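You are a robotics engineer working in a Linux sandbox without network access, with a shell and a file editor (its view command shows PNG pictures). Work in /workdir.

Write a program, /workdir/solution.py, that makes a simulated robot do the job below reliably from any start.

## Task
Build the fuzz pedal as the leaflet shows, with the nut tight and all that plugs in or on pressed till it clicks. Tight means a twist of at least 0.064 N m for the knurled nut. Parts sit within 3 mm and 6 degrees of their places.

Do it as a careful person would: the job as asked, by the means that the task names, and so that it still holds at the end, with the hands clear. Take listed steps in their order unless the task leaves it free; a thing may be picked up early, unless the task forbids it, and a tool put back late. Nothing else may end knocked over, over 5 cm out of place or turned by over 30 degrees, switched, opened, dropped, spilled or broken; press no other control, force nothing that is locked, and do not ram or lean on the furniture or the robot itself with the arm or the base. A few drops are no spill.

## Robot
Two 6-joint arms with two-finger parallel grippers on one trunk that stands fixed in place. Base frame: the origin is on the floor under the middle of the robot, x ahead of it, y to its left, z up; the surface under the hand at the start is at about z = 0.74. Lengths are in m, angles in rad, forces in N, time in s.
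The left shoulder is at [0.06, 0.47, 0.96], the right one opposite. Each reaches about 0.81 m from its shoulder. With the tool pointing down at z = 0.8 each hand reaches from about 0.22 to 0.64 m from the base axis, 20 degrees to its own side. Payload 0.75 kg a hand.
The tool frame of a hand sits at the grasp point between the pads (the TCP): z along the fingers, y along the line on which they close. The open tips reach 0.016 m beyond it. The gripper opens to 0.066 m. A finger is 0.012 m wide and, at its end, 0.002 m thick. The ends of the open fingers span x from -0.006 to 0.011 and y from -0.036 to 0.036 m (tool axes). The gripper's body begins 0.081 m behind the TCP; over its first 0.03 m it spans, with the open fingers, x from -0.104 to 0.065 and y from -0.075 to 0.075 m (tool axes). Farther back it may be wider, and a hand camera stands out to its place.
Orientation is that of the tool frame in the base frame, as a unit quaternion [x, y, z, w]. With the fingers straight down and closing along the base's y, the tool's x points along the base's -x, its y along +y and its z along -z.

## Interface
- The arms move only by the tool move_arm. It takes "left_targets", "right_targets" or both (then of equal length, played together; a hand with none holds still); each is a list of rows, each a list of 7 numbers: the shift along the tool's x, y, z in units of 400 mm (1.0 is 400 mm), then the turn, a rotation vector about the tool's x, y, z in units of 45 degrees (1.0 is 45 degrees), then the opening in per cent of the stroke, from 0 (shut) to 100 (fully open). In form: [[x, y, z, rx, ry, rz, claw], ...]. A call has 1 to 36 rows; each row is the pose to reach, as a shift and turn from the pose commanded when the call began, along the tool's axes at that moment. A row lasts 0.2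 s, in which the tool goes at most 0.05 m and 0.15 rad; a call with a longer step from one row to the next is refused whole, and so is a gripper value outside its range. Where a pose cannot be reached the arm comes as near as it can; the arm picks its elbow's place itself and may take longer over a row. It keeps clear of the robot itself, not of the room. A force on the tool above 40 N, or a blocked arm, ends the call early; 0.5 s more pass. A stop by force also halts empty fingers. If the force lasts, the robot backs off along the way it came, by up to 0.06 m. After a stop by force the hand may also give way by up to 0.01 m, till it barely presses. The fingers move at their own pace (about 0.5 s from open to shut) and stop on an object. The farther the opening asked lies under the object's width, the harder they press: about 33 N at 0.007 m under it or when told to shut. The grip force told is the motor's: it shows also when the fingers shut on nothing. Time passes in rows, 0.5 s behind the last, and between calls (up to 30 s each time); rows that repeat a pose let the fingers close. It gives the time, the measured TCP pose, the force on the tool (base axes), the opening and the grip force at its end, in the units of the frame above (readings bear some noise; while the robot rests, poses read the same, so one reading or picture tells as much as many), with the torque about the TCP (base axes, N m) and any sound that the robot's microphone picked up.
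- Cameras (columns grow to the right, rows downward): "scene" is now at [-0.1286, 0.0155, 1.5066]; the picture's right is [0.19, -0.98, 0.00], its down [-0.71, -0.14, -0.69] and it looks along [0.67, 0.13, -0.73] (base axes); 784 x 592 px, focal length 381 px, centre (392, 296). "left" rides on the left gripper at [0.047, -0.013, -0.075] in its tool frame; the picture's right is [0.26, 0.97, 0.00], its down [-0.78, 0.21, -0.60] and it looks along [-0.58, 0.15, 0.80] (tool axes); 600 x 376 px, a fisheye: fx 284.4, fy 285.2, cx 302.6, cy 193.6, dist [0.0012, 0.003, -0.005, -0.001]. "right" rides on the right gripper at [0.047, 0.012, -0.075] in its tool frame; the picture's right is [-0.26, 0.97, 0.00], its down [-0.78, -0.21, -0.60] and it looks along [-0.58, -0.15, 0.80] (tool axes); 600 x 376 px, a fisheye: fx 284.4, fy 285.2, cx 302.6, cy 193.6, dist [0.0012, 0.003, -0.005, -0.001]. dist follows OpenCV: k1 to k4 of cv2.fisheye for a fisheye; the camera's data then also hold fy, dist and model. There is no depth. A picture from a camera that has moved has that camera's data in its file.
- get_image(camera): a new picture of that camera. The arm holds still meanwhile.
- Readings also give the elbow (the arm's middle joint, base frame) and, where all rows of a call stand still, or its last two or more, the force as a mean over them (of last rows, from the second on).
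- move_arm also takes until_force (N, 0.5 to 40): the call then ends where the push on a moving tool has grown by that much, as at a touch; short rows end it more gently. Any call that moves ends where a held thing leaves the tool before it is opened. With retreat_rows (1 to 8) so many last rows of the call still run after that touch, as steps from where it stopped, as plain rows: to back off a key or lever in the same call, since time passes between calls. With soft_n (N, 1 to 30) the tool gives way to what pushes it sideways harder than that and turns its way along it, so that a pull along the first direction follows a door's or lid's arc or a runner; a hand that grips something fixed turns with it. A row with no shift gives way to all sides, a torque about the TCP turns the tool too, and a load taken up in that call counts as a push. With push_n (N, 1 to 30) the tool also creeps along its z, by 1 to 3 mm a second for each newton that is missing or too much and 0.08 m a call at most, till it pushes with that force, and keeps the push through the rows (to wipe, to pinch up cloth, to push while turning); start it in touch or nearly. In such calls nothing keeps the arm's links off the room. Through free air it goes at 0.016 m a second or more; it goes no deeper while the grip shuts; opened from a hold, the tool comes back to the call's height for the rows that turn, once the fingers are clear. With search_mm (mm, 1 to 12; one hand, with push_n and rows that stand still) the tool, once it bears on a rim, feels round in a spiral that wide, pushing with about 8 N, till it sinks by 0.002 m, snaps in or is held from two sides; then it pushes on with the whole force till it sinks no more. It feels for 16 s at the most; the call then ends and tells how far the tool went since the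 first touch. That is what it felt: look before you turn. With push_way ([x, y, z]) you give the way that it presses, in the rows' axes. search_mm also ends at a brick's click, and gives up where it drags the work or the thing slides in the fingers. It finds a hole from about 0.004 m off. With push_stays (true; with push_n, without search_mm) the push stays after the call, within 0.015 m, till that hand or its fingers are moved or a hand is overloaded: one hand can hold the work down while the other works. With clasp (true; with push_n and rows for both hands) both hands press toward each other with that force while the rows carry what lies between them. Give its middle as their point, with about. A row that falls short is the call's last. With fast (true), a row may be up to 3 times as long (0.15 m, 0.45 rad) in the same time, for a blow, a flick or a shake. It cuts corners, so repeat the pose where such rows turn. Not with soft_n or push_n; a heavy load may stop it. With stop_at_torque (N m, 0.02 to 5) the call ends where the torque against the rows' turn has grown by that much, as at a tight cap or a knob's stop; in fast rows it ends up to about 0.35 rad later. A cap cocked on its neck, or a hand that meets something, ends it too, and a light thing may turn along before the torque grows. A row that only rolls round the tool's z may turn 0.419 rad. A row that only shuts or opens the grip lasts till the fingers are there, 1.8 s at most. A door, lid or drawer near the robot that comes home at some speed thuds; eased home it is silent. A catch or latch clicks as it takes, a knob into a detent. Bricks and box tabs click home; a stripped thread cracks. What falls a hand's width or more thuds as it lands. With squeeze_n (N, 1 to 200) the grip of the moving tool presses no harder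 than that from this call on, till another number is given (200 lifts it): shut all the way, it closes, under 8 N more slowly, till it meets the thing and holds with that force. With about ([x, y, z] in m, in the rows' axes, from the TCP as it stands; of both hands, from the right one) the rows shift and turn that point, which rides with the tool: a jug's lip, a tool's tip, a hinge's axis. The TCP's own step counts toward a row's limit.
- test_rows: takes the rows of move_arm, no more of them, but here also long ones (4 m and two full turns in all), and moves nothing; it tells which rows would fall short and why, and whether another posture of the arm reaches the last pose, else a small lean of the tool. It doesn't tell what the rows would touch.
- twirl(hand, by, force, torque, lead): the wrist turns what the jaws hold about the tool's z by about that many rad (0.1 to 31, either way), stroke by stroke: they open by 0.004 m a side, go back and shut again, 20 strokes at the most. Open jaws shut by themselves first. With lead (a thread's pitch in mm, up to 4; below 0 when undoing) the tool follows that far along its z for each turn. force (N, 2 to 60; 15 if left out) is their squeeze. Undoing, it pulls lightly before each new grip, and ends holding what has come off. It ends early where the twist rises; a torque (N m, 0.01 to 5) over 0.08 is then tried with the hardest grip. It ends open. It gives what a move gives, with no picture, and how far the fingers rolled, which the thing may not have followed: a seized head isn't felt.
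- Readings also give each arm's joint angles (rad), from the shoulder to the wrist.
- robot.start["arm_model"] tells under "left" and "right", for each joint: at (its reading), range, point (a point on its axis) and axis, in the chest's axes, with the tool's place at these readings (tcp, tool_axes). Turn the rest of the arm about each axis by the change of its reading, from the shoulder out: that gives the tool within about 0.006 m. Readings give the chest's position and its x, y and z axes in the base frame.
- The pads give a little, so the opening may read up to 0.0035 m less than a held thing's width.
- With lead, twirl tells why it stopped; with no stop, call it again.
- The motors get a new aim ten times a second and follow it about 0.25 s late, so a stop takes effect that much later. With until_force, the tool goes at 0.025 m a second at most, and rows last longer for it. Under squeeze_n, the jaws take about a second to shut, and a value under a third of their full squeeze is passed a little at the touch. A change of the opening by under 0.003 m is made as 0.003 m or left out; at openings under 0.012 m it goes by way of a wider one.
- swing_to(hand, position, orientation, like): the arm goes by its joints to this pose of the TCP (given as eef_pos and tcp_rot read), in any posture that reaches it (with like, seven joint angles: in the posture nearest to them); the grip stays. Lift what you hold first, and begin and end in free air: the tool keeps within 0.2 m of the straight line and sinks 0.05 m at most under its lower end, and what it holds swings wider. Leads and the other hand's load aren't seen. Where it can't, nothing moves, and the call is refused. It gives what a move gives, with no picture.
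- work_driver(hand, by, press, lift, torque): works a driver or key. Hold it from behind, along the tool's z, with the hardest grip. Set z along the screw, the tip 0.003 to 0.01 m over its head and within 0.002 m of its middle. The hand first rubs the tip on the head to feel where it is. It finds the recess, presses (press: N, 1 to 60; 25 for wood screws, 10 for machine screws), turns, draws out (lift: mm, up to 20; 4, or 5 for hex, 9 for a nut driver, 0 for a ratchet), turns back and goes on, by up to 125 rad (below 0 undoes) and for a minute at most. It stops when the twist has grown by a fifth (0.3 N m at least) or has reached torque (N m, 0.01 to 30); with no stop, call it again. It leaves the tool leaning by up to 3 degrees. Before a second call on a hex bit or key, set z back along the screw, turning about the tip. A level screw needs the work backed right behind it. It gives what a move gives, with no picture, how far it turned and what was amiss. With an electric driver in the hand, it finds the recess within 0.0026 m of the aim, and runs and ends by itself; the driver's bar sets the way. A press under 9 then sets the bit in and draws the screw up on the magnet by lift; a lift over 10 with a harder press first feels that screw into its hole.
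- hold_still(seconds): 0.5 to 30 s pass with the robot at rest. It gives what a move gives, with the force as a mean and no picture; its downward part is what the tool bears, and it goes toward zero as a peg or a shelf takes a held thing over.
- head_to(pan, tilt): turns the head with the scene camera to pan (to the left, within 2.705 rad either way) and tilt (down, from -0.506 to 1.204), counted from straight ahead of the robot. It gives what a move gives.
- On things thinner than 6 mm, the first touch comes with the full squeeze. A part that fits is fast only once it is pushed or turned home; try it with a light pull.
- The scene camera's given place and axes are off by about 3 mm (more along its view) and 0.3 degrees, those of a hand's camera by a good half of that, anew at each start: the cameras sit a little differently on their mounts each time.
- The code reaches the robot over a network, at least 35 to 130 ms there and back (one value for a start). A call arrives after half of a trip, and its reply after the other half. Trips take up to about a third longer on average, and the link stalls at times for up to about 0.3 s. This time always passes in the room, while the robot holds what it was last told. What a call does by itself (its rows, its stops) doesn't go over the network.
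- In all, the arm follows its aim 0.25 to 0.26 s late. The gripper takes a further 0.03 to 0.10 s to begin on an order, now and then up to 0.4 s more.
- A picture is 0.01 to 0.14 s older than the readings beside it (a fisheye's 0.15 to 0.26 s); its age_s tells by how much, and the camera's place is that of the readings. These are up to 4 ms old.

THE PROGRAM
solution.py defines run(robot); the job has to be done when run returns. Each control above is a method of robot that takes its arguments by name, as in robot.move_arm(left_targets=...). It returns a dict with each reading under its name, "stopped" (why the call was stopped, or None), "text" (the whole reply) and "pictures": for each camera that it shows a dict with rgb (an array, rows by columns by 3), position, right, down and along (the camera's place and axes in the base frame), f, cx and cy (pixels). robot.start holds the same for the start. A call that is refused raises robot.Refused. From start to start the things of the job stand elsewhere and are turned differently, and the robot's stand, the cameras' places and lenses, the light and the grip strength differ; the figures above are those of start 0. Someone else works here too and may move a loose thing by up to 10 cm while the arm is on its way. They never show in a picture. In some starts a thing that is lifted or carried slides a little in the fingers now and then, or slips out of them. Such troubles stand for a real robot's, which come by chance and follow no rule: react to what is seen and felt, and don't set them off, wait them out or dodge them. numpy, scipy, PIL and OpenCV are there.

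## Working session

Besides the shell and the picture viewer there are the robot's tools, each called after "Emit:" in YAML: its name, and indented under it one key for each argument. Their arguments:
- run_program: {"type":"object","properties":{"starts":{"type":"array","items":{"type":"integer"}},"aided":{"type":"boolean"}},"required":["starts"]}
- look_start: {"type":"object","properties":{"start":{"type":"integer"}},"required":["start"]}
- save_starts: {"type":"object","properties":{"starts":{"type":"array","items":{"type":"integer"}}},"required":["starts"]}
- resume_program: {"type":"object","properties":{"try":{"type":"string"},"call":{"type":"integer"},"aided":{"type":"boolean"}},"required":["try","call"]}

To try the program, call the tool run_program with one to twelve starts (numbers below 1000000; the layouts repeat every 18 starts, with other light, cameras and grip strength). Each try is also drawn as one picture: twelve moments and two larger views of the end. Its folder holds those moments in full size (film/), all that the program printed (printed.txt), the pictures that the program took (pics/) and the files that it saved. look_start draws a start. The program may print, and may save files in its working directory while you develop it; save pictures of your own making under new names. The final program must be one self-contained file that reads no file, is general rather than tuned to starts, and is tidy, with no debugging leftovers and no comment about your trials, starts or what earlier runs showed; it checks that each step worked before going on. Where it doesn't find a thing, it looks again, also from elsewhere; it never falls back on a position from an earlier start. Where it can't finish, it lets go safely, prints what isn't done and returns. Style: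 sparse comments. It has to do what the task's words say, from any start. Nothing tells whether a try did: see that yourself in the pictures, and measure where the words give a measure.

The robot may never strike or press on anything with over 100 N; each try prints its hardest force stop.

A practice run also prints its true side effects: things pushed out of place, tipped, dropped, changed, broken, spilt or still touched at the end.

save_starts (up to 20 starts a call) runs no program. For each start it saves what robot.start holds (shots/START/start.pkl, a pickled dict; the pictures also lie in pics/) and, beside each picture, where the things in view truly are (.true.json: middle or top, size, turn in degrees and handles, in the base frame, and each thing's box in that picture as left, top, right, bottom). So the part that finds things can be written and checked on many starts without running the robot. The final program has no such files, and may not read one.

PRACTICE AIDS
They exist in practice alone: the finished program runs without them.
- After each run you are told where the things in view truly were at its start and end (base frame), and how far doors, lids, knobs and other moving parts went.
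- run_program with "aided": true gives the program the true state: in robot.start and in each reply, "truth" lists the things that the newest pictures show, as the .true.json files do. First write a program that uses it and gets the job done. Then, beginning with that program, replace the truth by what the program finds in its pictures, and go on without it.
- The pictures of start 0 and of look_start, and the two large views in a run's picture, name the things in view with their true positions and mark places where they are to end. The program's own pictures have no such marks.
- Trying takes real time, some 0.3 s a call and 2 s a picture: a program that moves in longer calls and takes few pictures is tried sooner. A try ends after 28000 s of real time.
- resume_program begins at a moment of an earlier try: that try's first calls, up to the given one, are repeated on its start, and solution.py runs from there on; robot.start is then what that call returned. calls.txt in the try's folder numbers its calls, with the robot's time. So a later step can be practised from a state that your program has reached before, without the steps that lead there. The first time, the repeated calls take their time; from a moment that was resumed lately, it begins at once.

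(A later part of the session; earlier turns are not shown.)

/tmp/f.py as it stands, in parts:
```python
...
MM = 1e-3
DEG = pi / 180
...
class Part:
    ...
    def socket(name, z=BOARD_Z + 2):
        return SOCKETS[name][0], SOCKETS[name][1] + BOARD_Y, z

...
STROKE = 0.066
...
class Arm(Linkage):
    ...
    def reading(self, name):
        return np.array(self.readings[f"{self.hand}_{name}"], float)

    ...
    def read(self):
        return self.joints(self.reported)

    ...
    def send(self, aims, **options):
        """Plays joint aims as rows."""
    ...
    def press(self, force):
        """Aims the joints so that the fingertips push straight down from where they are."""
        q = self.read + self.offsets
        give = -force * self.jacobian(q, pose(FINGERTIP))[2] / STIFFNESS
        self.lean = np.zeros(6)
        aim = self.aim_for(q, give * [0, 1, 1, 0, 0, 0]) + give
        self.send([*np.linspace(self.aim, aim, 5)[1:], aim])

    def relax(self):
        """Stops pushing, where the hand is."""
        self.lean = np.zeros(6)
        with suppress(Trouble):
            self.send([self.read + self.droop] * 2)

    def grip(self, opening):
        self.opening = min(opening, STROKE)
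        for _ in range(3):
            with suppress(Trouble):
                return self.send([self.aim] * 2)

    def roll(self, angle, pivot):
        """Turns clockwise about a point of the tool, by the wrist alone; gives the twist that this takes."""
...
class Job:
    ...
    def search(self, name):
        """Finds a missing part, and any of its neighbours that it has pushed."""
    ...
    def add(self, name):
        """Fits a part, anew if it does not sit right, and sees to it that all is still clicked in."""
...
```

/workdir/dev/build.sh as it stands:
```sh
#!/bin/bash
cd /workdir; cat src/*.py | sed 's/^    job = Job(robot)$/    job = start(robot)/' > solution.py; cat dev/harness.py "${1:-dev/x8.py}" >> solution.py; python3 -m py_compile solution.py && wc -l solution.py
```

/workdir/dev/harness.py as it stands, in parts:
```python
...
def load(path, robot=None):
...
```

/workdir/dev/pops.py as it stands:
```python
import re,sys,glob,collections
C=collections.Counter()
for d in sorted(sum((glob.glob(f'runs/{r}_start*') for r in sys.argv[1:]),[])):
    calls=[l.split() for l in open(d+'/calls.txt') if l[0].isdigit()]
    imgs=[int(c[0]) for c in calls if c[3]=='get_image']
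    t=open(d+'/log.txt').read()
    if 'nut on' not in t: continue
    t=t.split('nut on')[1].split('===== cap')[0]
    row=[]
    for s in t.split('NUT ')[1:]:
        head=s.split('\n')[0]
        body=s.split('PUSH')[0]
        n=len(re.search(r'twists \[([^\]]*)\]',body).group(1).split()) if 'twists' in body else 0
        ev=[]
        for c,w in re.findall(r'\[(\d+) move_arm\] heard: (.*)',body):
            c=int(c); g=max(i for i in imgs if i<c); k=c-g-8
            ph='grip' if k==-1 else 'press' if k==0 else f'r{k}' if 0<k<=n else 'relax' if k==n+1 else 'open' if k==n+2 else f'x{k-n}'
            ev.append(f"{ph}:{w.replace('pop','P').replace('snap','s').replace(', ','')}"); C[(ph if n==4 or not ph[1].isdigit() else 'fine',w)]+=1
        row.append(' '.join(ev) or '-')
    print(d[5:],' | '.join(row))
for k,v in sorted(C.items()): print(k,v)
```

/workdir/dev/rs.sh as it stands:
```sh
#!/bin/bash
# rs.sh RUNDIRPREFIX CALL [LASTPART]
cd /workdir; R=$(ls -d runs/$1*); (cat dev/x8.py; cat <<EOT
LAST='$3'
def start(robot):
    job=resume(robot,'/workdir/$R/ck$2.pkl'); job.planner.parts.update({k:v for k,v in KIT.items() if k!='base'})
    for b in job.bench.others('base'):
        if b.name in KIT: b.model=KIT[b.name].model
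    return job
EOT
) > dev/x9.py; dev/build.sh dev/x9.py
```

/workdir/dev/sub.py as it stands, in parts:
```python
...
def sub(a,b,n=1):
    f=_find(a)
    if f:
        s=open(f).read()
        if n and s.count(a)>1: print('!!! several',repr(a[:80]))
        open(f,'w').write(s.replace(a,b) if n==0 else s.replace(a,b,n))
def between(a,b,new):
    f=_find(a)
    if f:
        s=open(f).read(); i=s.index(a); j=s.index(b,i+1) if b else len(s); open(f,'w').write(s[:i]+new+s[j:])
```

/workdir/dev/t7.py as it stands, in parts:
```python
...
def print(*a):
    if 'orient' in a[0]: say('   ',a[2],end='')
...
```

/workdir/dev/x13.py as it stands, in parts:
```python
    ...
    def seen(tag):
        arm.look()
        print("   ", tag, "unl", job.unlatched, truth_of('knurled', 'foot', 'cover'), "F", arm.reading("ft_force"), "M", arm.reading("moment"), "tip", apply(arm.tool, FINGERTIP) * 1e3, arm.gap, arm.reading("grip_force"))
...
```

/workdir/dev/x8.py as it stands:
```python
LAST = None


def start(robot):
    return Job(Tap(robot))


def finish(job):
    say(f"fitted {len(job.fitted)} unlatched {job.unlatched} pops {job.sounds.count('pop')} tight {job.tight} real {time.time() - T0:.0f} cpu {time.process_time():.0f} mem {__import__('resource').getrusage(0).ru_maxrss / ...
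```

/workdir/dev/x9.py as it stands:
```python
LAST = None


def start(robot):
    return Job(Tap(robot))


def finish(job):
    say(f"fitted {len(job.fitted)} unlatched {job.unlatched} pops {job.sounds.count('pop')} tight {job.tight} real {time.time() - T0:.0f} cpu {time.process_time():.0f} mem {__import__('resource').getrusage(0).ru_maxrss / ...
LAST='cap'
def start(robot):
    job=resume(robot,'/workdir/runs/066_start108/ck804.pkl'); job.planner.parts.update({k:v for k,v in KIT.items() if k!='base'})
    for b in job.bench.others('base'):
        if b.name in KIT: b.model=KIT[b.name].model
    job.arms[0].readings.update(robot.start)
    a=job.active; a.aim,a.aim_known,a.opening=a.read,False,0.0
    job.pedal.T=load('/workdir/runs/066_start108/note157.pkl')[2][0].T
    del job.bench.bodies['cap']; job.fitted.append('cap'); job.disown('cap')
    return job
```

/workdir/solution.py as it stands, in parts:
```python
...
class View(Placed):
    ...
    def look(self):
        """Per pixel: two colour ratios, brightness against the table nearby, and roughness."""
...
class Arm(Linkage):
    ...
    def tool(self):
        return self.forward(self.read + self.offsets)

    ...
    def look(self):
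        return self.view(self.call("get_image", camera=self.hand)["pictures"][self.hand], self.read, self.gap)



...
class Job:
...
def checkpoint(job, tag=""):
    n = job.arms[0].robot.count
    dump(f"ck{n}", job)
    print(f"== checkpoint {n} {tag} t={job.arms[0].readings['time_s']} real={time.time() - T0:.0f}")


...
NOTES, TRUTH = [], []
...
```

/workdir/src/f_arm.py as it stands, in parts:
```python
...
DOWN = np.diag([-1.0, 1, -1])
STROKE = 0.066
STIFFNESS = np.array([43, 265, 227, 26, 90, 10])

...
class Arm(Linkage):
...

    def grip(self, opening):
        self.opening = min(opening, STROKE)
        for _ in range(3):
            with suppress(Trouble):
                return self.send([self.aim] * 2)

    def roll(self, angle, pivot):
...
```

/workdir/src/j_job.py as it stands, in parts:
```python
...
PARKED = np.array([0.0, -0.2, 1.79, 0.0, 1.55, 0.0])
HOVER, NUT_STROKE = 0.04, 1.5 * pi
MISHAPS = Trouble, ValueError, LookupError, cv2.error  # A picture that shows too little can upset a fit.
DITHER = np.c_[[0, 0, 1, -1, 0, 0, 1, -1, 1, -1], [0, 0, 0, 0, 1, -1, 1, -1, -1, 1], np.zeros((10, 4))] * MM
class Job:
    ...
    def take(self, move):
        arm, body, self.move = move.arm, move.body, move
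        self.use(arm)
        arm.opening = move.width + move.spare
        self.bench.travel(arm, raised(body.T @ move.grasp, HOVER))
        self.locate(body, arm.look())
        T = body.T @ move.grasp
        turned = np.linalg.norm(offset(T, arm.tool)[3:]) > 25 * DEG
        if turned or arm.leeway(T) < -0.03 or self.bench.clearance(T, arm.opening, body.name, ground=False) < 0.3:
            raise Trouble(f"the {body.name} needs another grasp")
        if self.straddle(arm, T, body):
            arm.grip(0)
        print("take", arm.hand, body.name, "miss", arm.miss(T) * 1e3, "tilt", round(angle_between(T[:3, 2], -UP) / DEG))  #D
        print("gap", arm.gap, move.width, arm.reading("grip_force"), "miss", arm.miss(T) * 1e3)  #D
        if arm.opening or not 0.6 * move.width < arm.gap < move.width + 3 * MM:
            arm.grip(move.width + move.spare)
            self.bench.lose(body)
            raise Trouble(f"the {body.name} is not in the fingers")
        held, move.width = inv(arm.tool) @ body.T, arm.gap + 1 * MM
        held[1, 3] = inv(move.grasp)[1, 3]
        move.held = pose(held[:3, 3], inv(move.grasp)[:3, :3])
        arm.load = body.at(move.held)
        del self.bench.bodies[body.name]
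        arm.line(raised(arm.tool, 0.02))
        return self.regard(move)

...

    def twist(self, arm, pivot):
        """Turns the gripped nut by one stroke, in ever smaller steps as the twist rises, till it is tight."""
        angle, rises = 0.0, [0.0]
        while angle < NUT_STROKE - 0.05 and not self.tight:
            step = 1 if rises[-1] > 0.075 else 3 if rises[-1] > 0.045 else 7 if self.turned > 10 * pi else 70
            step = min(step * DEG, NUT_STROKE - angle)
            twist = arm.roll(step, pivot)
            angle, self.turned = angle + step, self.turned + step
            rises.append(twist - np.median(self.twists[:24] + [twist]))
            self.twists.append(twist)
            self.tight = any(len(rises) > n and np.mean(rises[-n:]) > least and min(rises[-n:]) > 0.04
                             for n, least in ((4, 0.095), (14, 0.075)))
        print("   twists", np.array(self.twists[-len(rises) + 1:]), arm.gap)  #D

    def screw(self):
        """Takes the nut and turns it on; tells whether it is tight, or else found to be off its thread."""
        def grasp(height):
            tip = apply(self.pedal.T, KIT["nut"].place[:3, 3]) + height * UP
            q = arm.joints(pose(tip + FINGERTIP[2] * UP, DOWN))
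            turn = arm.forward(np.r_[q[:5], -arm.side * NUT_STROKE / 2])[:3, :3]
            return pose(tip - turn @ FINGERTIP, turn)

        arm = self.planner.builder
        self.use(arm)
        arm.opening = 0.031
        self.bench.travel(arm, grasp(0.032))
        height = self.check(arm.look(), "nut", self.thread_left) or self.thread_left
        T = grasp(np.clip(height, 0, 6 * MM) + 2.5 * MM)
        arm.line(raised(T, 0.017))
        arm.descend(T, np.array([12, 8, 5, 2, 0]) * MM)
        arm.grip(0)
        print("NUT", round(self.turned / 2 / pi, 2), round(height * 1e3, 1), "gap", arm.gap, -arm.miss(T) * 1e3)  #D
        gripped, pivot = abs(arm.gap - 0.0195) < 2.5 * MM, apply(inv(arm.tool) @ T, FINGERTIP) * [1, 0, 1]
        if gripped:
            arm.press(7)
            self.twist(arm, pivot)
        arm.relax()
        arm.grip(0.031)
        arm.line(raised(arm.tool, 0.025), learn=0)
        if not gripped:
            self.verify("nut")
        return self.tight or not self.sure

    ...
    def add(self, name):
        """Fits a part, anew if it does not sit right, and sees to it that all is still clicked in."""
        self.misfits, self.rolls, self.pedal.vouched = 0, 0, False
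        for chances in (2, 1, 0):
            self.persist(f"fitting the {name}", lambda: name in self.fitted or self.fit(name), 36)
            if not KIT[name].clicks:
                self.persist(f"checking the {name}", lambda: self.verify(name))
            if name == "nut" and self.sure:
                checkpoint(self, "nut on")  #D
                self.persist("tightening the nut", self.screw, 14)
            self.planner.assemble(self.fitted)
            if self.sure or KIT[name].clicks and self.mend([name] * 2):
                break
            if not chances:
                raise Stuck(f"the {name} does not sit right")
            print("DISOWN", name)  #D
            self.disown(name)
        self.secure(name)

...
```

```bash
cd /workdir && python3 dev/pops.py 062 064 066 068 | cut -c1-200
```

```text
062_start100 r1:P open:s | r1:P open:s | r1:P open:s | r1:P | - | - | - | - | -
062_start119 r2:P open:s | r2:P open:s grip:P | - | - | - | - | - | -
062_start120 r1:P open:s | r1:P open:s | r1:P open:s | r2:P | - | - | - | - | -
062_start121 r2:P open:s | r1:P open:s | - | r1:P | - | - | - | - | -
062_start122 r1:P open:s | press:P open:s | r1:P open:s | r1:P | - | - | - | - | -
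062_start123 r1:P open:s | r1:P | - | - | - | - | - | - | -
062_start124 r1:P open:s grip:P | open:s | r1:P | - | - | - | - | - | -
062_start125 r1:P open:s | r1:P open:s | r1:P open:s | r1:P | - | - | - | - | -
062_start96 r1:P | - | - | - | - | - | - | -
062_start97 r1:P open:s | - | r2:P open:s grip:P | open:s grip:P | - | - | - | - | -
062_start98 r1:P | - | - | - | - | - | - | - | x-9:s
062_start99 r1:P open:s | r1:P open:s | press:P open:s | r1:P | - | - | - | - | x-13:s
064_start127 r1:P open:s | press:P open:s | r2:P open:s | r1:P | - | - | - | - | -
064_start128 r1:P open:s | r2:P open:s grip:P | open:s | r1:P | - | - | - | - | -
064_start129 press:P open:s | r1:P open:s | r1:P open:s | press:P | - | - | - | - | x-6:s
064_start130 - | - | - | - | - | - | - | - | - | - | - | - | - | -
064_start131 r1:P | - | - | - | - | - | - | - | -
064_start132 r1:P open:s | r1:P open:s | r1:P open:s grip:P | - | - | - | - | -
064_start133 r1:P open:s | r4:P open:s | r1:P open:s | r1:P | - | - | - | - | -
064_start134 r1:P open:s | r1:P open:s | r1:P open:s | r1:P | - | - | - | - | -
064_start135 r1:P | - | - | - | - | - | - | - | -
064_start136 r1:P open:s | r1:P open:s | r1:P open:s | press:P | - | - | - | - | -
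064_start137 r1:P open:s | r1:P | - | - | - | - | - | - | -
066_start107 - | r1:P open:s | r1:P open:s | r1:P open:s | r1:P | - | - | - | -
066_start108 r1:P open:s | r1:P open:s grip:P | open:s | r1:P | - | - | - | - | -
066_start109 r1:P open:s | r1:P open:s | r1:P open:s | press:P | - | - | - | - | -
066_start110 r1:P open:s grip:P | - | - | - | - | - | - | - | -
066_start111 open:s | r1:P open:s | r1:P open:s | r1:P | - | - | - | - | -
066_start112 r1:P | - | - | - | - | - | - | - | -
066_start113 r1:P open:s | r1:P open:s | r1:P open:s | r1:P | - | - | - | - | -
066_start115 r1:P open:s | r1:P open:s | r1:P open:s | - | r1:P | - | - | -
066_start116 r1:P open:s | press:P open:s | r1:P open:s | r1:P | - | - | - | - | -
066_start117 r1:P open:s | r1:P open:s | r1:P open:s grip:P | - | - | - | - | - | -
066_start118 r1:P open:s | r1:P open:s | r1:P open:s | r1:P | - | - | - | - | -
068_start138 r1:P open:s | r2:P open:s | - | r1:P open:s | - | - | r2:P | - | -
068_start139 r1:P open:s | r1:P open:s | r1:P open:s | r1:P | - | - | - | - | -
068_start140 r1:P open:s grip:P | open:s | r1:P open:s | r1:P | - | - | - | - | -
068_start141 r1:P open:s | r1:P | - | - | - | - | - | - | -
068_start142 r1:P | stops so far: 1the hardest at 40 N open:s | stops so far: 1the hardest at 40 N | r1:P | stops so far: 1the hardest at 40 N open:s | stops so far: 1the hardest at 40 N grip:P | stop
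068_start143 r1:P | stops so far: 1the hardest at 40 N open:s | stops so far: 1the hardest at 40 N | r1:P | stops so far: 1the hardest at 40 N open:s | stops so far: 1the hardest at 40 N | r1:P | stop
068_start144 r1:P open:s | r1:P open:s grip:P | open:s | r1:P | - | - | - | - | -
068_start145 r1:P open:s | r1:P open:s | r1:P open:s | press:P | - | - | - | - | -
068_start146 r1:P open:s | r1:P open:s | r1:P open:s | r1:P | - | - | - | x-44:s
068_start147 - | - | - | - | - | - | - | - | x-13:s
068_start148 - | r1:P | - | - | - | - | - | - | -
068_start149 r1:P open:s grip:P | open:s | r1:P open:s | r1:P | - | - | - | - | -
('fine', 'pop') 8
('grip', 'pop') 12
('grip', 'pop | stops so far: 1, the hardest at 40 N') 1
('open', 'snap') 97
('open', 'snap | stops so far: 1, the hardest at 40 N') 5
('press', 'pop') 9
('r1', 'pop') 103
('r1', 'pop | stops so far: 1, the hardest at 40 N') 6
('r2', 'pop') 5
('r4', 'pop') 1
('x-13', 'snap') 2
('x-44', 'snap') 1
('x-6', 'snap') 1
('x-9', 'snap') 1
('x-9', 'snap | stops so far: 1, the hardest at 40 N') 1
```

```bash
cd /workdir && cat > dev/pops2.py <<'E'
import re,sys,glob,collections
C=collections.Counter(); N=0; R=collections.Counter()
for d in sorted(sum((glob.glob(f'runs/{r}_start*') for r in sys.argv[1:]),[])):
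    L=open(d+'/log.txt').read().split('\n'); part='pre'; N+=1; seen=set()
    for i,l in enumerate(L):
        if l.startswith('====='): part=l[6:]
        if 'nut on' in l: part='screw'
        if 'heard' in l and 'pop' in l and part!='screw':
            nxt=next(m for m in L[i+1:] if not m.startswith('   [')); prv=next(m for m in L[:i][::-1] if not m.startswith('   ['))
            print(d[5:],part,'|',prv.strip()[:62],'|',re.search(r'heard: [^|]*',l).group(0)[7:].strip(),'|',nxt.strip()[:62])
            C[part,nxt.split()[0]]+=1; seen.add(part)
    for p in seen: R[p]+=1
print(N,R)
for k,v in sorted(C.items()): print(k,v)
E
python3 dev/pops2.py 061 062 064 066 068
```

```text
061_start85 cap | ENTER -1.0 [-0.6  -0.36  0.06] [-3.4 -3.3  2.8] | pop | PRESS 8 [-0.5  -0.36 -0.67] [ 1.4  2.5 11. ]
061_start86 yellow pot | PRESS 20 [ 0.46  0.26 -1.17] [ 2.6  2.7 20.5] | pop | let go 0.0258 0.1
061_start88 yellow knob | ENTER 8.3 [0.92 0.41 9.9 ] [-0.5 -1.   4.4] | pop | ENTER 3.7 [-0.07 -0.56  3.2 ] [-0.3 -0.2  0.7]
061_start89 cap | ABOVE [0.09 0.25 7.04] | pop | ENTER 2.5 [0.18 1.48 4.57] [-0.9 -2.2  7.9]
061_start90 cap | ABOVE [-0.49 -0.56  6.38] | pop | ENTER 2.5 [0.99 1.43 5.09] [-3.7 -7.2  1.1]
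061_start90 red knob | ENTER 8.3 [ 0.17 -1.15 15.06] [-0.7 -0.3 12.4] | pop | FEEL 15.1 [-1.35  1.17  4.45]
061_start92 cap | ENTER 2.5 [-0.32  0.32  2.81] [ 0.1 -0.2  2.2] | pop | ENTER -1.0 [ 0.91 -0.3   1.71] [-2.3  3.1  5.5]
061_start93 cap | ENTER 2.5 [-0.44  0.27  3.47] [-1.   0.7  7. ] | pop | ENTER -1.0 [0.26 1.32 3.58] [-3.5 -5.2  5.5]
061_start94 cap | ENTER 2.5 [-0.45 -0.42  6.23] [-0.6 -4.1  6.3] | pop | FEEL 6.2 [-0.35 -1.33  4.53]
061_start94 cap | PRESS 20 [-0.98 -0.76  0.7 ] [ 2.8  3.9 20.9] | pop | let go 0.0317 0.1
061_start94 blue knob | ABOVE [-0.14  0.11 13.54] | pop | ENTER 8.3 [-1.17 -1.14  6.46] [1.  0.2 2.1]
061_start94 red knob | ENTER 3.7 [0.06 0.09 9.76] [-0.2 -2.8 13.9] | pop | Trouble with fitting the red knob: the red knob does not go ho
061_start95 cap | PRESS 20 [-0.97 -3.21 -6.77] [ 3.9  6.9 19.4] | pop | let go 0.0315 0.2
062_start119 red knob | FEEL 11.6 [-0.2  -0.42  7.22] | pop | PRESS 8 [-0.59 -2.    1.58] [-1.8 -2.2  6.5]
062_start122 yellow pot | PRESS 20 [-0.05  1.18 -1.39] [ 3.4  2.8 23.8] | pop | let go 0.0257 0.0
062_start124 nut | ENTER 2.5 [-0.64 -0.23  1.12] [0.  0.4 1.4] | pop | ENTER -1.0 [-0.21 -1.66 -3.4 ] [ 0.  -2.1  0.7]
062_start97 white jack | PRESS 20 [ 0.97  0.67 -0.44] [ 0.6  1.3 21.6] | pop | let go 0.025 0.1
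062_start98 cap | PRESS 14 [-0.17 -0.25 -1.26] [ 2.7  2.8 16.4] | pop | let go 0.0319 0.1
064_start127 red pot | PRESS 26 [ 0.13  0.19 -0.61] [ 4.4  4.3 26.9] | pop | let go 0.0199 0.1
064_start129 cap | PRESS 14 [-0.    0.26 -0.36] [-1.4 -2.7 19. ] | pop | let go 0.0319 0.2
064_start129 blue knob | FEEL 10.5 [-0.2  -0.58  3.74] | pop | PRESS 8 [-1.09 -2.1   0.72] [1.6 1.9 7.5]
064_start130 washer | PECK [-0.2   1.24  6.66] | pop | Trouble with fitting the washer: the washer does not go home
064_start131 blue knob | ABOVE [ 0.41  0.16 17.11] | pop | ENTER 8.3 [-1.24 -1.21  2.97] [1.  0.  2.9]
064_start132 blue knob | FEEL 10.7 [-0.22  0.25  8.24] | pop | PRESS 8 [-1.37  2.19  2.94] [ 2.2 -3.7  4.5]
064_start137 washer | ENTER 2.8 [0.19 1.94 6.87] [-2.5 -4.   4.9] | pop | PECK [2.83 3.42 7.75]
064_start137 red knob | FEEL 12.6 [-0.21 -1.18 10.1 ] | pop | PRESS 8 [-0.53 -2.61  1.87] [4.5 6.8 6.9]
066_start107 red pot | PRESS 26 [0.94 2.55 2.17] [ 3.4  5.  26.4] | pop | Trouble with fitting the red pot: the red pot does not go home
066_start110 blue knob | ENTER 8.3 [-0.06 -0.77  7.42] [-0.5 -1.8  0.9] | pop | ENTER 3.7 [-0.17  0.76  4.16] [-3.2 -6.8  1. ]
066_start112 black jack | PRESS 20 [-0.04  0.2  -0.19] [ 1.9 -3.6 21. ] | pop | let go 0.025 0.1
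066_start112 cap | ABOVE [-0.36 -0.19  7.2 ] | pop | ENTER 2.5 [0.58 2.6  3.75] [-1.5 -0.1  5.9]
066_start112 blue knob | FEEL 11.8 [-0.37 -0.55  9.01] | pop | PRESS 8 [-1.61 -2.45  3.63] [2.  3.6 4.2]
066_start112 yellow knob | FEEL 11.8 [-0.25 -0.49  7.3 ] | pop | PRESS 8 [-1.75 -2.51  1.03] [-0.2  1.1  4.9]
066_start113 cap | PRESS 14 [-0.12 -0.46 -1.67] [ 2.7  4.8 15.8] | pop | PRESS 20 [-0.3  -3.02 -9.06] [ 3.1  7.8 17.3]
066_start115 cap | ENTER 2.5 [0.56 1.43 7.43] [-1.8 -2.   9.8] | pop | FEEL 7.4 [1.04 3.13 4.59]
066_start116 red knob | FEEL 10.5 [-0.18 -0.63  7.68] | pop | PRESS 8 [-0.89 -2.21  1.34] [1.6 2.9 6.1]
066_start117 cap | ENTER -1.0 [-0.06  1.17  5.21] [-1.2 -0.4  9.2] | pop | PRESS 8 [-0.63  0.38  2.31] [1.6 1.8 8.6]
066_start118 cap | PUSH cap 14 [0.57 0.48 0.13] [ 2.3  3.4 15.7] | pop | note 174 sight base score 0.53 d [-0.07 -0.36 -0.11] [ 0.14 -0
068_start138 blue knob | ENTER 8.3 [-0.04 -0.1  10.82] [-0.8 -0.1  3.9] | pop | ENTER 3.7 [-0.19 -0.2   3.53] [ 0.1 -0.2  0.8]
068_start139 black jack | PRESS 26 [-0.12 -0.29 -0.59] [ 3.7  3.4 29.1] | pop | let go 0.0248 0.0
068_start139 cap | ENTER 2.5 [-0.47 -0.04  2.51] [ 0.9 -0.4  1.9] | pop | ENTER -1.0 [1.19 0.9  1.23] [-1.7 -2.   6.6]
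068_start140 cap | PRESS 20 [-0.97 -0.55 -8.08] [ 2.5  3.6 17.7] | pop | let go 0.0315 0.1
068_start140 blue knob | FEEL 11.6 [-0.8  -1.34  7.81] | pop | PRESS 8 [-0.98 -2.85  2.54] [-0.8  1.4  5.6]
068_start142 cap | PRESS 20 [ 0.06 -0.31 -0.03] [ 2.1  2.9 18.1] | pop | let go 0.0317 0.0
068_start142 blue knob | ENTER 8.3 [-0.52  0.84 12.26] [-1.1 -0.1 11.7] | pop | FEEL 12.3 [-1.08 -0.99  2.36]
068_start143 switch | PRESS 20 [-0.13  0.24 -0.92] [ 2.5  3.7 19.4] | pop | let go 0.0268 0.0
068_start146 transistor 2 | PRESS 14 [-0.23  0.58 -0.17] [ 0.5 -1.5 17.7] | pop | let go 0.02 0.0
068_start147 nut | ENTER -1.0 [-0.58 -1.29 -2.63] [-0.1 -4.4  0.6] | pop | let go 0.03 0.0
068_start148 cap | ABOVE [-0.42 -0.67  6.59] | pop | ENTER 2.5 [-0.28 -0.41  3.1 ] [-2.2 -5.6  2.9]
068_start148 blue knob | FEEL 12.2 [-0.67 -0.44  9.08] | pop | PRESS 8 [-1.38 -2.89  2.59] [0.1 1.1 3.8]
60 Counter({'cap': 18, 'blue knob': 10, 'red knob': 5, 'yellow pot': 2, 'yellow knob': 2, 'nut': 2, 'red pot': 2, 'washer': 2, 'black jack': 2, 'white jack': 1, 'switch': 1, 'transistor 2': 1})
('black jack', 'let') 2
('blue knob', 'ENTER') 4
('blue knob', 'FEEL') 1
('blue knob', 'PRESS') 5
('cap', 'ENTER') 7
('cap', 'FEEL') 2
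('cap', 'PRESS') 3
('cap', 'let') 6
('cap', 'note') 1
('nut', 'ENTER') 1
('nut', 'let') 1
('red knob', 'FEEL') 1
('red knob', 'PRESS') 3
('red knob', 'Trouble') 1
('red pot', 'Trouble') 1
('red pot', 'let') 1
('switch', 'let') 1
('transistor 2', 'let') 1
('washer', 'PECK') 1
('washer', 'Trouble') 1
('white jack', 'let') 1
('yellow knob', 'ENTER') 1
('yellow knob', 'PRESS') 1
('yellow pot', 'let') 2
```

```bash
cd /workdir && head -30 runs/070_start141/calls.txt; sed -n 566,590p runs/070_start141/calls.txt; grep -n "tip" runs/070_start141/log.txt | sed -n 1,8p | cut -c1-330
```

```text
1 1.0 s move_arm
2 1.8 s swing_to
3 4.3 s move_arm
4 5.3 s move_arm
5 6.1 s swing_to
6 10.2 s move_arm
7 14.4 s move_arm
8 14.5 s get_image
9 18.0 s move_arm
10 18.1 s get_image
11 21.7 s move_arm
12 21.8 s get_image
13 24.5 s move_arm
14 24.6 s get_image
15 27.8 s move_arm
16 27.9 s get_image
17 30.2 s move_arm
18 30.3 s get_image
19 32.5 s move_arm
20 32.6 s get_image
21 35.7 s move_arm
22 35.8 s get_image
23 38.4 s move_arm
24 38.5 s get_image
25 41.2 s move_arm
26 41.3 s get_image
27 45.0 s move_arm
28 45.1 s get_image
29 48.3 s move_arm
30 48.4 s get_image
566 942.5 s get_image
567 947.8 s move_arm
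568 952.8 s move_arm
569 952.9 s get_image
570 954.4 s move_arm
571 955.6 s move_arm
572 956.8 s move_arm
573 958.0 s move_arm
574 959.3 s move_arm
575 960.5 s move_arm
576 960.6 s get_image
577 963.6 s move_arm
578 963.8 s get_image
579 965.2 s move_arm
580 965.3 s get_image
581 967.3 s move_arm
582 967.4 s get_image
583 970.3 s move_arm
584 970.4 s get_image
585 973.2 s move_arm
586 973.3 s get_image
587 976.2 s move_arm
588 976.3 s get_image
589 977.3 s move_arm
590 978.6 s move_arm
4:    open unl 0 [('peda', [309.0, -96.0, 760.0], 1.0, 0), ('foot', [310.0, -117.0, 777.0], 90.0, 0), ('knur', [310.0, -117.0, 788.0], 165.0, 0)] F [-0.4  1.2  1.6] M [-0.06  0.01  0.  ] tip [ 303.96 -118.45  785.51] 0.0313 0.2
5:    grip unl 0 [('peda', [309.0, -97.0, 760.0], 1.0, 0), ('foot', [310.0, -118.0, 777.0], 90.0, 0), ('knur', [310.0, -119.0, 788.0], 165.0, 0)] F [-1.4  1.2  2.6] M [ 0.01  0.03 -0.02] tip [ 302.75 -120.02  783.73] 0.0206 2.8
6:    roll 20 unl 0 [('peda', [309.0, -97.0, 760.0], 1.0, 0), ('foot', [310.0, -119.0, 777.0], 90.0, 0), ('knur', [310.0, -119.0, 788.0], 145.0, 0)] F [0.9 1.6 0.6] M [0.01 0.06 0.04] tip [ 302.42 -119.28  783.78] 0.0206 3.0
7:    roll 40 unl 0 [('peda', [309.0, -97.0, 760.0], 1.0, 0), ('foot', [309.0, -119.0, 777.0], 90.0, 0), ('knur', [309.0, -119.0, 788.0], 106.0, 0)] F [-1.3 -1.1  0.2] M [ 0.09 -0.03  0.09] tip [ 303.25 -118.14  783.83] 0.0206 3.1
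8:    roll 70 unl 0 [('peda', [309.0, -97.0, 760.0], 1.0, 0), ('foot', [309.0, -119.0, 777.0], 90.0, 0), ('knur', [309.0, -119.0, 788.0], 39.0, 0)] F [-1.2 -0.6  0.7] M [ 0.09 -0.05  0.04] tip [ 305.45 -119.01  783.53] 0.0208 3.4
9:    roll 70 unl 0 [('peda', [309.0, -97.0, 760.0], 1.0, 0), ('foot', [309.0, -119.0, 777.0], 90.0, 0), ('knur', [309.0, -119.0, 787.0], -27.0, 0)] F [0.1 0.7 1.4] M [0.04 0.01 0.  ] tip [ 306.65 -120.19  783.58] 0.0208 3.3
10:    roll 70 unl 0 [('peda', [309.0, -97.0, 760.0], 1.0, 0), ('foot', [309.0, -119.0, 777.0], 90.0, 0), ('knur', [309.0, -119.0, 787.0], -97.0, 0)] F [ 0.3 -0.1  2.3] M [0.   0.07 0.02] tip [ 305.25 -121.53  783.22] 0.0208 4.2
11:    opened unl 0 [('peda', [309.0, -97.0, 760.0], 1.0, 0), ('foot', [309.0, -119.0, 777.0], 90.0, 0), ('knur', [309.0, -119.0, 787.0], -97.0, 0)] F [-1.  -1.5  0.1] M [ 0.06 -0.01  0.04] tip [ 305.41 -122.11  783.43] 0.0307 0.0
```

```bash
cd /workdir && cat dev/sub.py && cat > dev/p1.py <<'E'
exec(open('/workdir/dev/sub.py').read())
sub('''    def grip(self, opening):
        self.opening = min(opening, STROKE)
        for _ in range(3):
            with suppress(Trouble):
                return self.send([self.aim] * 2)
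''','''    def grip(self, opening, squeeze=FIRM):
        self.opening = min(opening, STROKE)
        for _ in range(3):
            with suppress(Trouble):
                return self.send([self.aim] * 2, squeeze_n=squeeze)
''')
sub('''STROKE = 0.066
''','''STROKE, LIGHT, FIRM = 0.066, 2, 200
''')
sub('''HOVER, NUT_STROKE = 0.04, 1.5 * pi
''','''HOVER, NUT_STROKE, THREAD = 0.04, 1.5 * pi, 13 * pi
''')
between('''    def twist(self, arm, pivot):''','''    def screw(self):''','''    def spin(self, arm, pivot):
        """Runs the nut down by one stroke; the twists felt meanwhile are the wrist's own friction."""
        for step in [NUT_STROKE / 4] * 4:
            self.twists.append(arm.roll(step, pivot))
            self.turned += step
        print("   twists", np.array(self.twists[-4:]), arm.gap, arm.reading("grip_force"), self.sounds.count("pop"))  #D

    def tighten(self, arm, pivot):
        """Turns the nut on by one stroke at the most, in small steps, till the twist has risen for good."""
        angle, rises = 0.0, [0.0]
        arm.press(7)
        while angle < NUT_STROKE - 0.1 and not self.tight:
            step = DEG * (1 if rises[-1] > 0.075 else 3 if rises[-1] > 0.045 or len(rises) < 5 else 7)
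            rises.append(arm.roll(step, pivot) - np.median(self.twists))
            angle += step
            self.tight = any(len(rises) > n and np.mean(rises[-n:]) > least and min(rises[-n:]) > 0.04
                             for n, least in ((4, 0.095), (14, 0.075)))
        print("   rises", np.array(rises[1:]), arm.gap, round(angle / DEG), np.median(self.twists))  #D

''')
sub('''        arm.grip(0)
        print("NUT",''','''        free = self.turned < THREAD
        arm.relax()
        arm.grip(0, LIGHT if free else FIRM)  # A long turn in a firm grip levers the switch out of its socket.
        print("NUT",''')
sub('''abs(arm.gap - 0.0195) < 2.5 * MM, apply''','''abs(arm.gap - 0.02) < 2.5 * MM, apply''')
sub('''            arm.press(7)
            self.twist(arm, pivot)
''','''            (self.spin if free else self.tighten)(arm, pivot)
''')
sub('''self.screw, 14)''','''self.screw, 22)''')
E
python3 dev/p1.py && dev/rs.sh 068_start141 566 nut && grep -n "def screw" -A32 src/j_job.py
```

```text
import glob as _g
def _find(a):
    fs=[f for f in sorted(_g.glob('/workdir/src/*.py')) if a in open(f).read()]
    if len(fs)!=1: print('!!! MATCH',len(fs),repr(a[:90])); return None
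    return fs[0]
def sub(a,b,n=1):
    f=_find(a)
    if f:
        s=open(f).read()
        if n and s.count(a)>1: print('!!! several',repr(a[:80]))
        open(f,'w').write(s.replace(a,b) if n==0 else s.replace(a,b,n))
def between(a,b,new):
    f=_find(a)
    if f:
        s=open(f).read(); i=s.index(a); j=s.index(b,i+1) if b else len(s); open(f,'w').write(s[:i]+new+s[j:])
2689 solution.py
520:    def screw(self):
521-        """Takes the nut and turns it on; tells whether it is tight, or else found to be off its thread."""
522-        def grasp(height):
523-            tip = apply(self.pedal.T, KIT["nut"].place[:3, 3]) + height * UP
524-            q = arm.joints(pose(tip + FINGERTIP[2] * UP, DOWN))
525-            turn = arm.forward(np.r_[q[:5], -arm.side * NUT_STROKE / 2])[:3, :3]
526-            return pose(tip - turn @ FINGERTIP, turn)
527-
528-        arm = self.planner.builder
529-        self.use(arm)
530-        arm.opening = 0.031
531-        self.bench.travel(arm, grasp(0.032))
532-        height = self.check(arm.look(), "nut", self.thread_left) or self.thread_left
533-        T = grasp(np.clip(height, 0, 6 * MM) + 2.5 * MM)
534-        arm.line(raised(T, 0.017))
535-        arm.descend(T, np.array([12, 8, 5, 2, 0]) * MM)
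536-        free = self.turned < THREAD
537-        arm.relax()
538-        arm.grip(0, LIGHT if free else FIRM)  # A long turn in a firm grip levers the switch out of its socket.
539-        print("NUT", round(self.turned / 2 / pi, 2), round(height * 1e3, 1), "gap", arm.gap, -arm.miss(T) * 1e3)  #D
540-        gripped, pivot = abs(arm.gap - 0.02) < 2.5 * MM, apply(inv(arm.tool) @ T, FINGERTIP) * [1, 0, 1]
541-        if gripped:
542-            (self.spin if free else self.tighten)(arm, pivot)
543-        arm.relax()
544-        arm.grip(0.031)
545-        arm.line(raised(arm.tool, 0.025), learn=0)
546-        if not gripped:
547-            self.verify("nut")
548-        return self.tight or not self.sure
549-
550-    def recover(self):
551-        if self.troubled:
552-            self.back_off()
```

Emit:
resume_program:
  try: "runs/068_start141"
  call: 566
  aided: true

```text
start 141: the program ran to its end; ended at 1308 s after 188 calls; force stops 0; side effects: none; picture: runs/071_start141/film.png
truly, at the start (base frame, m): pedal base middle [0.287, -0.105, 0.75], turned 5.0 degrees; pedal cover middle [0.47, -0.148, 0.755], turned -91.0 degrees; switch washer middle [0.523, -0.236, 0.754], turned -73.0 degrees; circuit board middle [0.489, 0.093, 0.756], turned -98.0 degrees; pedal battery middle [0.416, 0.231, 0.748], turned 29.0 degrees; transistor middle [0.333, 0.167, 0.745], turned -110.0 degrees; transistor middle [0.446, -0.058, 0.745], turned -61.0 degrees; white jack socket middle [0.262, 0.092, 0.747], turned -18.0 degrees; black jack socket middle [0.494, 0.171, 0.747], turned 3.0 degrees; red potentiometer middle [0.579, 0.142, 0.748], turned 71.0 degrees; yellow potentiometer middle [0.433, 0.013, 0.748], turned -177.0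 degrees; blue potentiometer middle [0.348, 0.078, 0.748], turned -52.0 degrees; foot switch middle [0.511, 0.239, 0.748], turned 83.0 degrees; knurled nut middle [0.549, -0.309, 0.744], turned 135.0 degrees; red knob middle [0.38, -0.076, 0.748], turned -177.0 degrees; yellow knob middle [0.435, -0.306, 0.748], turned -178.0 degrees
truly, at the end (base frame, m): pedal base middle [0.307, -0.102, 0.75], turned -3.0 degrees; pedal cover middle [0.307, -0.102, 0.76], turned -3.0 degrees; switch washer middle [0.306, -0.125, 0.776], turned 159.0 degrees; red potentiometer middle [0.297, -0.047, 0.773], turned 177.0 degrees; yellow potentiometer middle [0.324, -0.049, 0.773], turned -93.0 degrees; blue potentiometer middle [0.309, -0.072, 0.773], turned 87.0 degrees; foot switch middle [0.306, -0.124, 0.777], turned 86.0 degrees; knurled nut middle [0.306, -0.124, 0.782], turned 168.0 degrees; red knob middle [0.38, -0.076, 0.748], turned -177.0 degrees; yellow knob middle [0.435, -0.306, 0.748], turned -178.0 degrees; blue knob middle [0.342, 0.024, 0.748], turned -61.0 degrees; switch topper middle [0.452, -0.211, 0.746], turned 45.0 degrees; thumb nut middle [0.424, 0.602, 0.906], turned -90.0 degrees; black block middle [0.409, -0.463, 0.795], turned -90.0 degrees; guard cage middle [0.424, 0.67, 0.857], turned -90.0 degrees; red block middle [0.337, -0.535, 0.783], turned -86.0 degrees
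fitted 13 unlatched 0 pops 0 tight True real 215 cpu 7 mem 172
```

```bash
cd /workdir && grep -v "note" runs/071_start141/log.txt | cut -c1-260; python3 - <<'E'
import pickle,glob
for f in sorted(glob.glob('/workdir/runs/071_start141/truth*.pkl'),key=lambda f:int(f.split('truth')[-1][:-4]))[::2]:
    T=pickle.load(open(f,'rb'))
    print([(t['name'][:4],t['centre'],t['yaw'],t['tilt']) for t in T if any(n in t['name'] for n in ('knurled','foot','cover'))])
E
```

```text
===== nut
== checkpoint 567 nut on t=942.3 real=1
NUT 0.0 4.8 gap 0.0206 [-0.33 -0.39 -0.16]
   twists [0.05 0.05 0.07 0.08] 0.0202 2.2 0
NUT 0.75 4.4 gap 0.0208 [-0.62  0.04  0.17]
   twists [0.06 0.11 0.03 0.05] 0.0202 1.8 0
NUT 1.5 3.9 gap 0.0208 [-0.99 -1.06 -1.18]
   twists [0.06 0.08 0.02 0.05] 0.0199 2.5 0
NUT 2.25 3.3 gap 0.0208 [-0.54  0.07 -0.09]
   twists [0.12 0.02 0.03 0.14] 0.0208 2.6 0
NUT 3.0 2.2 gap 0.0199 [-0.07 -0.58 -0.01]
   twists [0.1  0.07 0.09 0.01] 0.0199 2.4 0
NUT 3.75 1.5 gap 0.0208 [-0.67 -0.56 -1.63]
   twists [0.1  0.09 0.06 0.09] 0.0202 2.0 0
NUT 4.5 1.2 gap 0.0208 [-1.31 -0.33  0.05]
   twists [0.08 0.04 0.06 0.06] 0.0204 1.8 0
NUT 5.25 0.3 gap 0.0206 [-0.07  0.3  -0.19]
   twists [0.05 0.07 0.05 0.08] 0.0199 1.5 0
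NUT 6.0 -0.2 gap 0.0208 [0.34 0.14 0.42]
   twists [0.07 0.04 0.09 0.09] 0.0206 1.9 0
NUT 6.75 -0.5 gap 0.0195 [-0.73 -2.   -0.72]
   rises [-0.05  0.01  0.05  0.11  0.03  0.11  0.1   0.15  0.09] 0.0191 23 0.06613878113966012
== checkpoint 753 nut t=1301.4 real=213
[('peda', [0.309, -0.096, 0.76], 1.0, 0), ('foot', [0.31, -0.117, 0.777], 90.0, 0), ('knur', [0.31, -0.117, 0.788], 165.0, 0)]
[('peda', [0.309, -0.096, 0.76], 1.0, 0), ('foot', [0.31, -0.117, 0.777], 90.0, 0), ('knur', [0.31, -0.117, 0.788], 165.0, 0)]
[('peda', [0.308, -0.097, 0.76], 0.0, 0), ('foot', [0.309, -0.118, 0.777], 90.0, 0), ('knur', [0.309, -0.118, 0.787], -80.0, 0)]
[('peda', [0.308, -0.096, 0.76], -1.0, 0), ('foot', [0.308, -0.118, 0.777], 89.0, 0), ('knur', [0.308, -0.118, 0.787], 33.0, 0)]
[('peda', [0.308, -0.098, 0.76], -1.0, 0), ('foot', [0.308, -0.119, 0.777], 88.0, 0), ('knur', [0.308, -0.119, 0.786], 138.0, 0)]
[('peda', [0.308, -0.097, 0.76], -1.0, 0), ('foot', [0.308, -0.119, 0.777], 88.0, 0), ('knur', [0.308, -0.119, 0.785], -102.0, 0)]
[('peda', [0.308, -0.099, 0.76], -2.0, 0), ('foot', [0.308, -0.12, 0.777], 87.0, 0), ('knur', [0.308, -0.12, 0.785], -6.0, 0)]
[('peda', [0.308, -0.1, 0.76], -2.0, 0), ('foot', [0.307, -0.122, 0.777], 87.0, 0), ('knur', [0.307, -0.122, 0.784], 104.0, 0)]
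[('peda', [0.308, -0.1, 0.76], -3.0, 0), ('foot', [0.307, -0.122, 0.777], 87.0, 0), ('knur', [0.307, -0.122, 0.783], -145.0, 0)]
[('peda', [0.308, -0.1, 0.76], -3.0, 0), ('foot', [0.307, -0.122, 0.777], 87.0, 0), ('knur', [0.307, -0.122, 0.782], -41.0, 0)]
[('peda', [0.307, -0.1, 0.76], -3.0, 0), ('foot', [0.306, -0.122, 0.777], 86.0, 0), ('knur', [0.306, -0.122, 0.782], -178.0, 0)]
```

```bash
cd /workdir && dev/rs.sh 068_start141 566 nut && cat >> solution.py <<'E'

def tighten(self, arm, pivot):
    checkpoint(self, "firm")
    arm.press(7)
    base = np.median(self.twists)
    for k in range(24):
        twist = arm.roll(2 * DEG, pivot)
        more = []
        for _ in range(2):
            arm.send([arm.aim] * 6)
            more.append(-arm.reading("moment") @ arm.tool[:3, 2] - base)
        arm.look()
        print("T", 2 * k + 2, round(twist - base, 3), np.round(more, 3).tolist(), "lag", round((arm.aim - arm.read)[5] * arm.side * 1e3, 1), "q", round(arm.read[5] / DEG, 1), [(t['name'][:4], t['yaw'], t['tilt']) for t in TRUTH if any(n in t['name'] for n in ('knurled', 'foot', 'cover'))], arm.reading("ft_force"), self.unlatched)
    self.tight = True
Job.tighten = tighten
E
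```

```text
2689 solution.py
```

Emit:
resume_program:
  try: "runs/068_start141"
  call: 566
  aided: true

```text
start 141: the program ran to its end; ended at 1414 s after 275 calls; force stops 0; side effects: none; picture: runs/072_start141/film.png
truly, at the start (base frame, m): pedal base middle [0.287, -0.105, 0.75], turned 5.0 degrees; pedal cover middle [0.47, -0.148, 0.755], turned -91.0 degrees; switch washer middle [0.523, -0.236, 0.754], turned -73.0 degrees; circuit board middle [0.489, 0.093, 0.756], turned -98.0 degrees; pedal battery middle [0.416, 0.231, 0.748], turned 29.0 degrees; transistor middle [0.333, 0.167, 0.745], turned -110.0 degrees; transistor middle [0.446, -0.058, 0.745], turned -61.0 degrees; white jack socket middle [0.262, 0.092, 0.747], turned -18.0 degrees; black jack socket middle [0.494, 0.171, 0.747], turned 3.0 degrees; red potentiometer middle [0.579, 0.142, 0.748], turned 71.0 degrees; yellow potentiometer middle [0.433, 0.013, 0.748], turned -177.0 degrees; blue potentiometer middle [0.348, 0.078, 0.748], turned -52.0 degrees; foot switch middle [0.511, 0.239, 0.748], turned 83.0 degrees; knurled nut middle [0.549, -0.309, 0.744], turned 135.0 degrees; red knob middle [0.38, -0.076, 0.748], turned -177.0 degrees; yellow knob middle [0.435, -0.306, 0.748], turned -178.0 degrees
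truly, at the end (base frame, m): pedal base middle [0.306, -0.101, 0.75], turned -5.0 degrees; pedal cover middle [0.306, -0.101, 0.76], turned -5.0 degrees; switch washer middle [0.304, -0.123, 0.776], turned 158.0 degrees; red potentiometer middle [0.297, -0.046, 0.773], turned 175.0 degrees; yellow potentiometer middle [0.324, -0.049, 0.773], turned -95.0 degrees; blue potentiometer middle [0.309, -0.071, 0.773], turned 85.0 degrees; foot switch middle [0.304, -0.123, 0.777], turned 83.0 degrees; knurled nut middle [0.304, -0.123, 0.782], turned 158.0 degrees; red knob middle [0.38, -0.076, 0.748], turned -177.0 degrees; yellow knob middle [0.435, -0.306, 0.748], turned -178.0 degrees; blue knob middle [0.342, 0.024, 0.748], turned -61.0 degrees; switch topper middle [0.452, -0.211, 0.746], turned 45.0 degrees; thumb nut middle [0.424, 0.602, 0.906], turned -90.0 degrees; black block middle [0.409, -0.463, 0.795], turned -90.0 degrees; guard cage middle [0.424, 0.67, 0.857], turned -90.0 degrees; red block middle [0.337, -0.535, 0.783], turned -86.0 degrees
fitted 13 unlatched 0 pops 1 tight True real 335 cpu 8 mem 173
```

```bash
cd /workdir && grep -v "note" runs/072_start141/log.txt | cut -c1-260
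```

```text
===== nut
== checkpoint 567 nut on t=942.3 real=1
NUT 0.0 5.0 gap 0.0206 [ 0.34 -0.03 -0.26]
   twists [0.09 0.04 0.1  0.07] 0.0199 1.5 0
NUT 0.75 4.1 gap 0.0208 [-0.34 -0.18  0.68]
   twists [0.06 0.02 0.07 0.07] 0.0202 0.8 0
NUT 1.5 3.8 gap 0.0208 [ 0.49 -0.21 -0.02]
   twists [0.05 0.05 0.04 0.06] 0.0206 2.6 0
NUT 2.25 3.0 gap 0.0204 [ 0.61 -0.11  0.28]
   twists [0.03 0.03 0.05 0.1 ] 0.0199 1.8 0
NUT 3.0 2.4 gap 0.0208 [-1.93 -1.01 -0.54]
   twists [0.1  0.09 0.08 0.06] 0.0199 1.9 0
NUT 3.75 1.9 gap 0.0208 [ 0.04 -0.03 -0.52]
   twists [0.06 0.08 0.03 0.05] 0.0204 1.7 0
NUT 4.5 1.2 gap 0.0206 [ 0.21  0.47 -0.88]
   twists [0.08 0.07 0.11 0.09] 0.0206 2.4 0
NUT 5.25 0.5 gap 0.0204 [-0.03  0.63 -0.  ]
   twists [0.03 0.07 0.04 0.08] 0.0199 1.8 0
NUT 6.0 0.0 gap 0.0208 [1.55 1.07 0.85]
   twists [0.06 0.06 0.05 0.05] 0.0202 3.8 0
NUT 6.75 -0.4 gap 0.0197 [-0.53  0.41 -0.25]
== checkpoint 740 firm t=1287.2 real=192
T 2 0.07 [0.05, 0.01] lag 12.2 q -133.8 [('peda', -3.0, 0), ('foot', 86.0, 0), ('knur', 176.0, 0)] [-0.1  0.  10.8] 0
T 4 0.11 [0.03, 0.02] lag 7.7 q -131.6 [('peda', -3.0, 0), ('foot', 86.0, 0), ('knur', 175.0, 0)] [ 0.8 -0.8 10.4] 0
T 6 0.09 [0.02, 0.0] lag 14.1 q -129.9 [('peda', -3.0, 0), ('foot', 86.0, 0), ('knur', 175.0, 0)] [ 0.  -0.1  8. ] 0
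T 8 0.03 [-0.0, 0.06] lag 15.2 q -128.0 [('peda', -3.0, 0), ('foot', 86.0, 0), ('knur', 175.0, 0)] [ 0.5  1.1 11.1] 0
T 10 0.01 [-0.02, -0.05] lag 10.7 q -125.7 [('peda', -3.0, 0), ('foot', 86.0, 0), ('knur', 176.0, 0)] [0.  0.7 9.4] 0
T 12 0.04 [-0.06, -0.05] lag 6.2 q -123.5 [('peda', -3.0, 0), ('foot', 86.0, 0), ('knur', 175.0, 0)] [0.1 1.6 8.4] 0
T 14 0.06 [0.101, 0.121] lag 11.6 q -121.8 [('peda', -3.0, 0), ('foot', 86.0, 0), ('knur', 175.0, 0)] [-0.2  0.5  8. ] 0
T 16 0.081 [0.051, 0.101] lag 9.9 q -119.7 [('peda', -3.0, 0), ('foot', 86.0, 0), ('knur', 173.0, 0)] [0.6 0.5 6.6] 0
T 18 0.09 [0.09, 0.14] lag 19.4 q -118.2 [('peda', -3.0, 0), ('foot', 86.0, 0), ('knur', 172.0, 0)] [1.  1.4 8.9] 0
T 20 0.1 [0.08, 0.03] lag 2.1 q -115.3 [('peda', -3.0, 0), ('foot', 86.0, 0), ('knur', 170.0, 0)] [0.9 0.6 8.7] 0
T 22 0.15 [0.09, 0.12] lag 20.4 q -114.3 [('peda', -3.0, 0), ('foot', 86.0, 0), ('knur', 169.0, 0)] [1.1 1.2 8.9] 0
T 24 0.16 [0.14, 0.18] lag 21.2 q -112.3 [('peda', -3.0, 0), ('foot', 86.0, 0), ('knur', 167.0, 0)] [1.7 2.4 8.8] 0
T 26 0.141 [0.101, 0.121] lag 16.4 q -110.1 [('peda', -3.0, 0), ('foot', 86.0, 0), ('knur', 165.0, 0)] [0.1 0.8 6.5] 0
T 28 0.121 [0.101, 0.051] lag 19.2 q -108.2 [('peda', -3.0, 0), ('foot', 86.0, 0), ('knur', 163.0, 0)] [-0.1  0.8  6.1] 0
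T 30 0.13 [0.16, 0.131] lag 25.6 q -106.6 [('peda', -3.0, 0), ('foot', 86.0, 0), ('knur', 162.0, 0)] [1.3 2.7 9.5] 0
T 32 0.21 [0.171, 0.181] lag 19.1 q -104.2 [('peda', -3.0, 0), ('foot', 86.0, 0), ('knur', 160.0, 0)] [0.9 1.6 7. ] 0
T 34 0.2 [0.221, 0.201] lag 18.1 q -102.2 [('peda', -4.0, 0), ('foot', 86.0, 0), ('knur', 160.0, 0)] [0.9 1.7 6.6] 0
T 36 0.29 [0.271, 0.281] lag 14.4 q -100.0 [('peda', -4.0, 0), ('foot', 86.0, 0), ('knur', 160.0, 0)] [1.3 1.  6.2] 0
T 38 0.26 [0.29, 0.27] lag 20.9 q -98.3 [('peda', -4.0, 0), ('foot', 86.0, 0), ('knur', 160.0, 0)] [1.5 1.5 8.6] 0
T 40 0.241 [0.211, 0.181] lag 21.4 q -96.4 [('peda', -4.0, 0), ('foot', 85.0, 0), ('knur', 160.0, 0)] [1.5 1.1 5.9] 0
T 42 0.23 [0.25, 0.21] lag 25.1 q -94.6 [('peda', -4.0, 0), ('foot', 85.0, 0), ('knur', 160.0, 0)] [1.2 3.6 8.7] 0
T 44 0.241 [0.202, 0.171] lag 22.4 q -92.4 [('peda', -4.0, 0), ('foot', 85.0, 0), ('knur', 159.0, 0)] [0.7 1.1 4.4] 0
T 46 0.21 [0.231, 0.19] lag 22.2 q -90.4 [('peda', -4.0, 0), ('foot', 85.0, 0), ('knur', 159.0, 0)] [0.7 1.6 7.5] 0
   [834 move_arm] heard: pop
T 48 0.14 [0.11, 0.1] lag 5.2 q -87.4 [('peda', -4.0, 0), ('foot', 83.0, 0), ('knur', 158.0, 0)] [2.  3.2 5.8] 1
   [839 move_arm] heard: snap
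== checkpoint 840 nut t=1407.7 real=333
```

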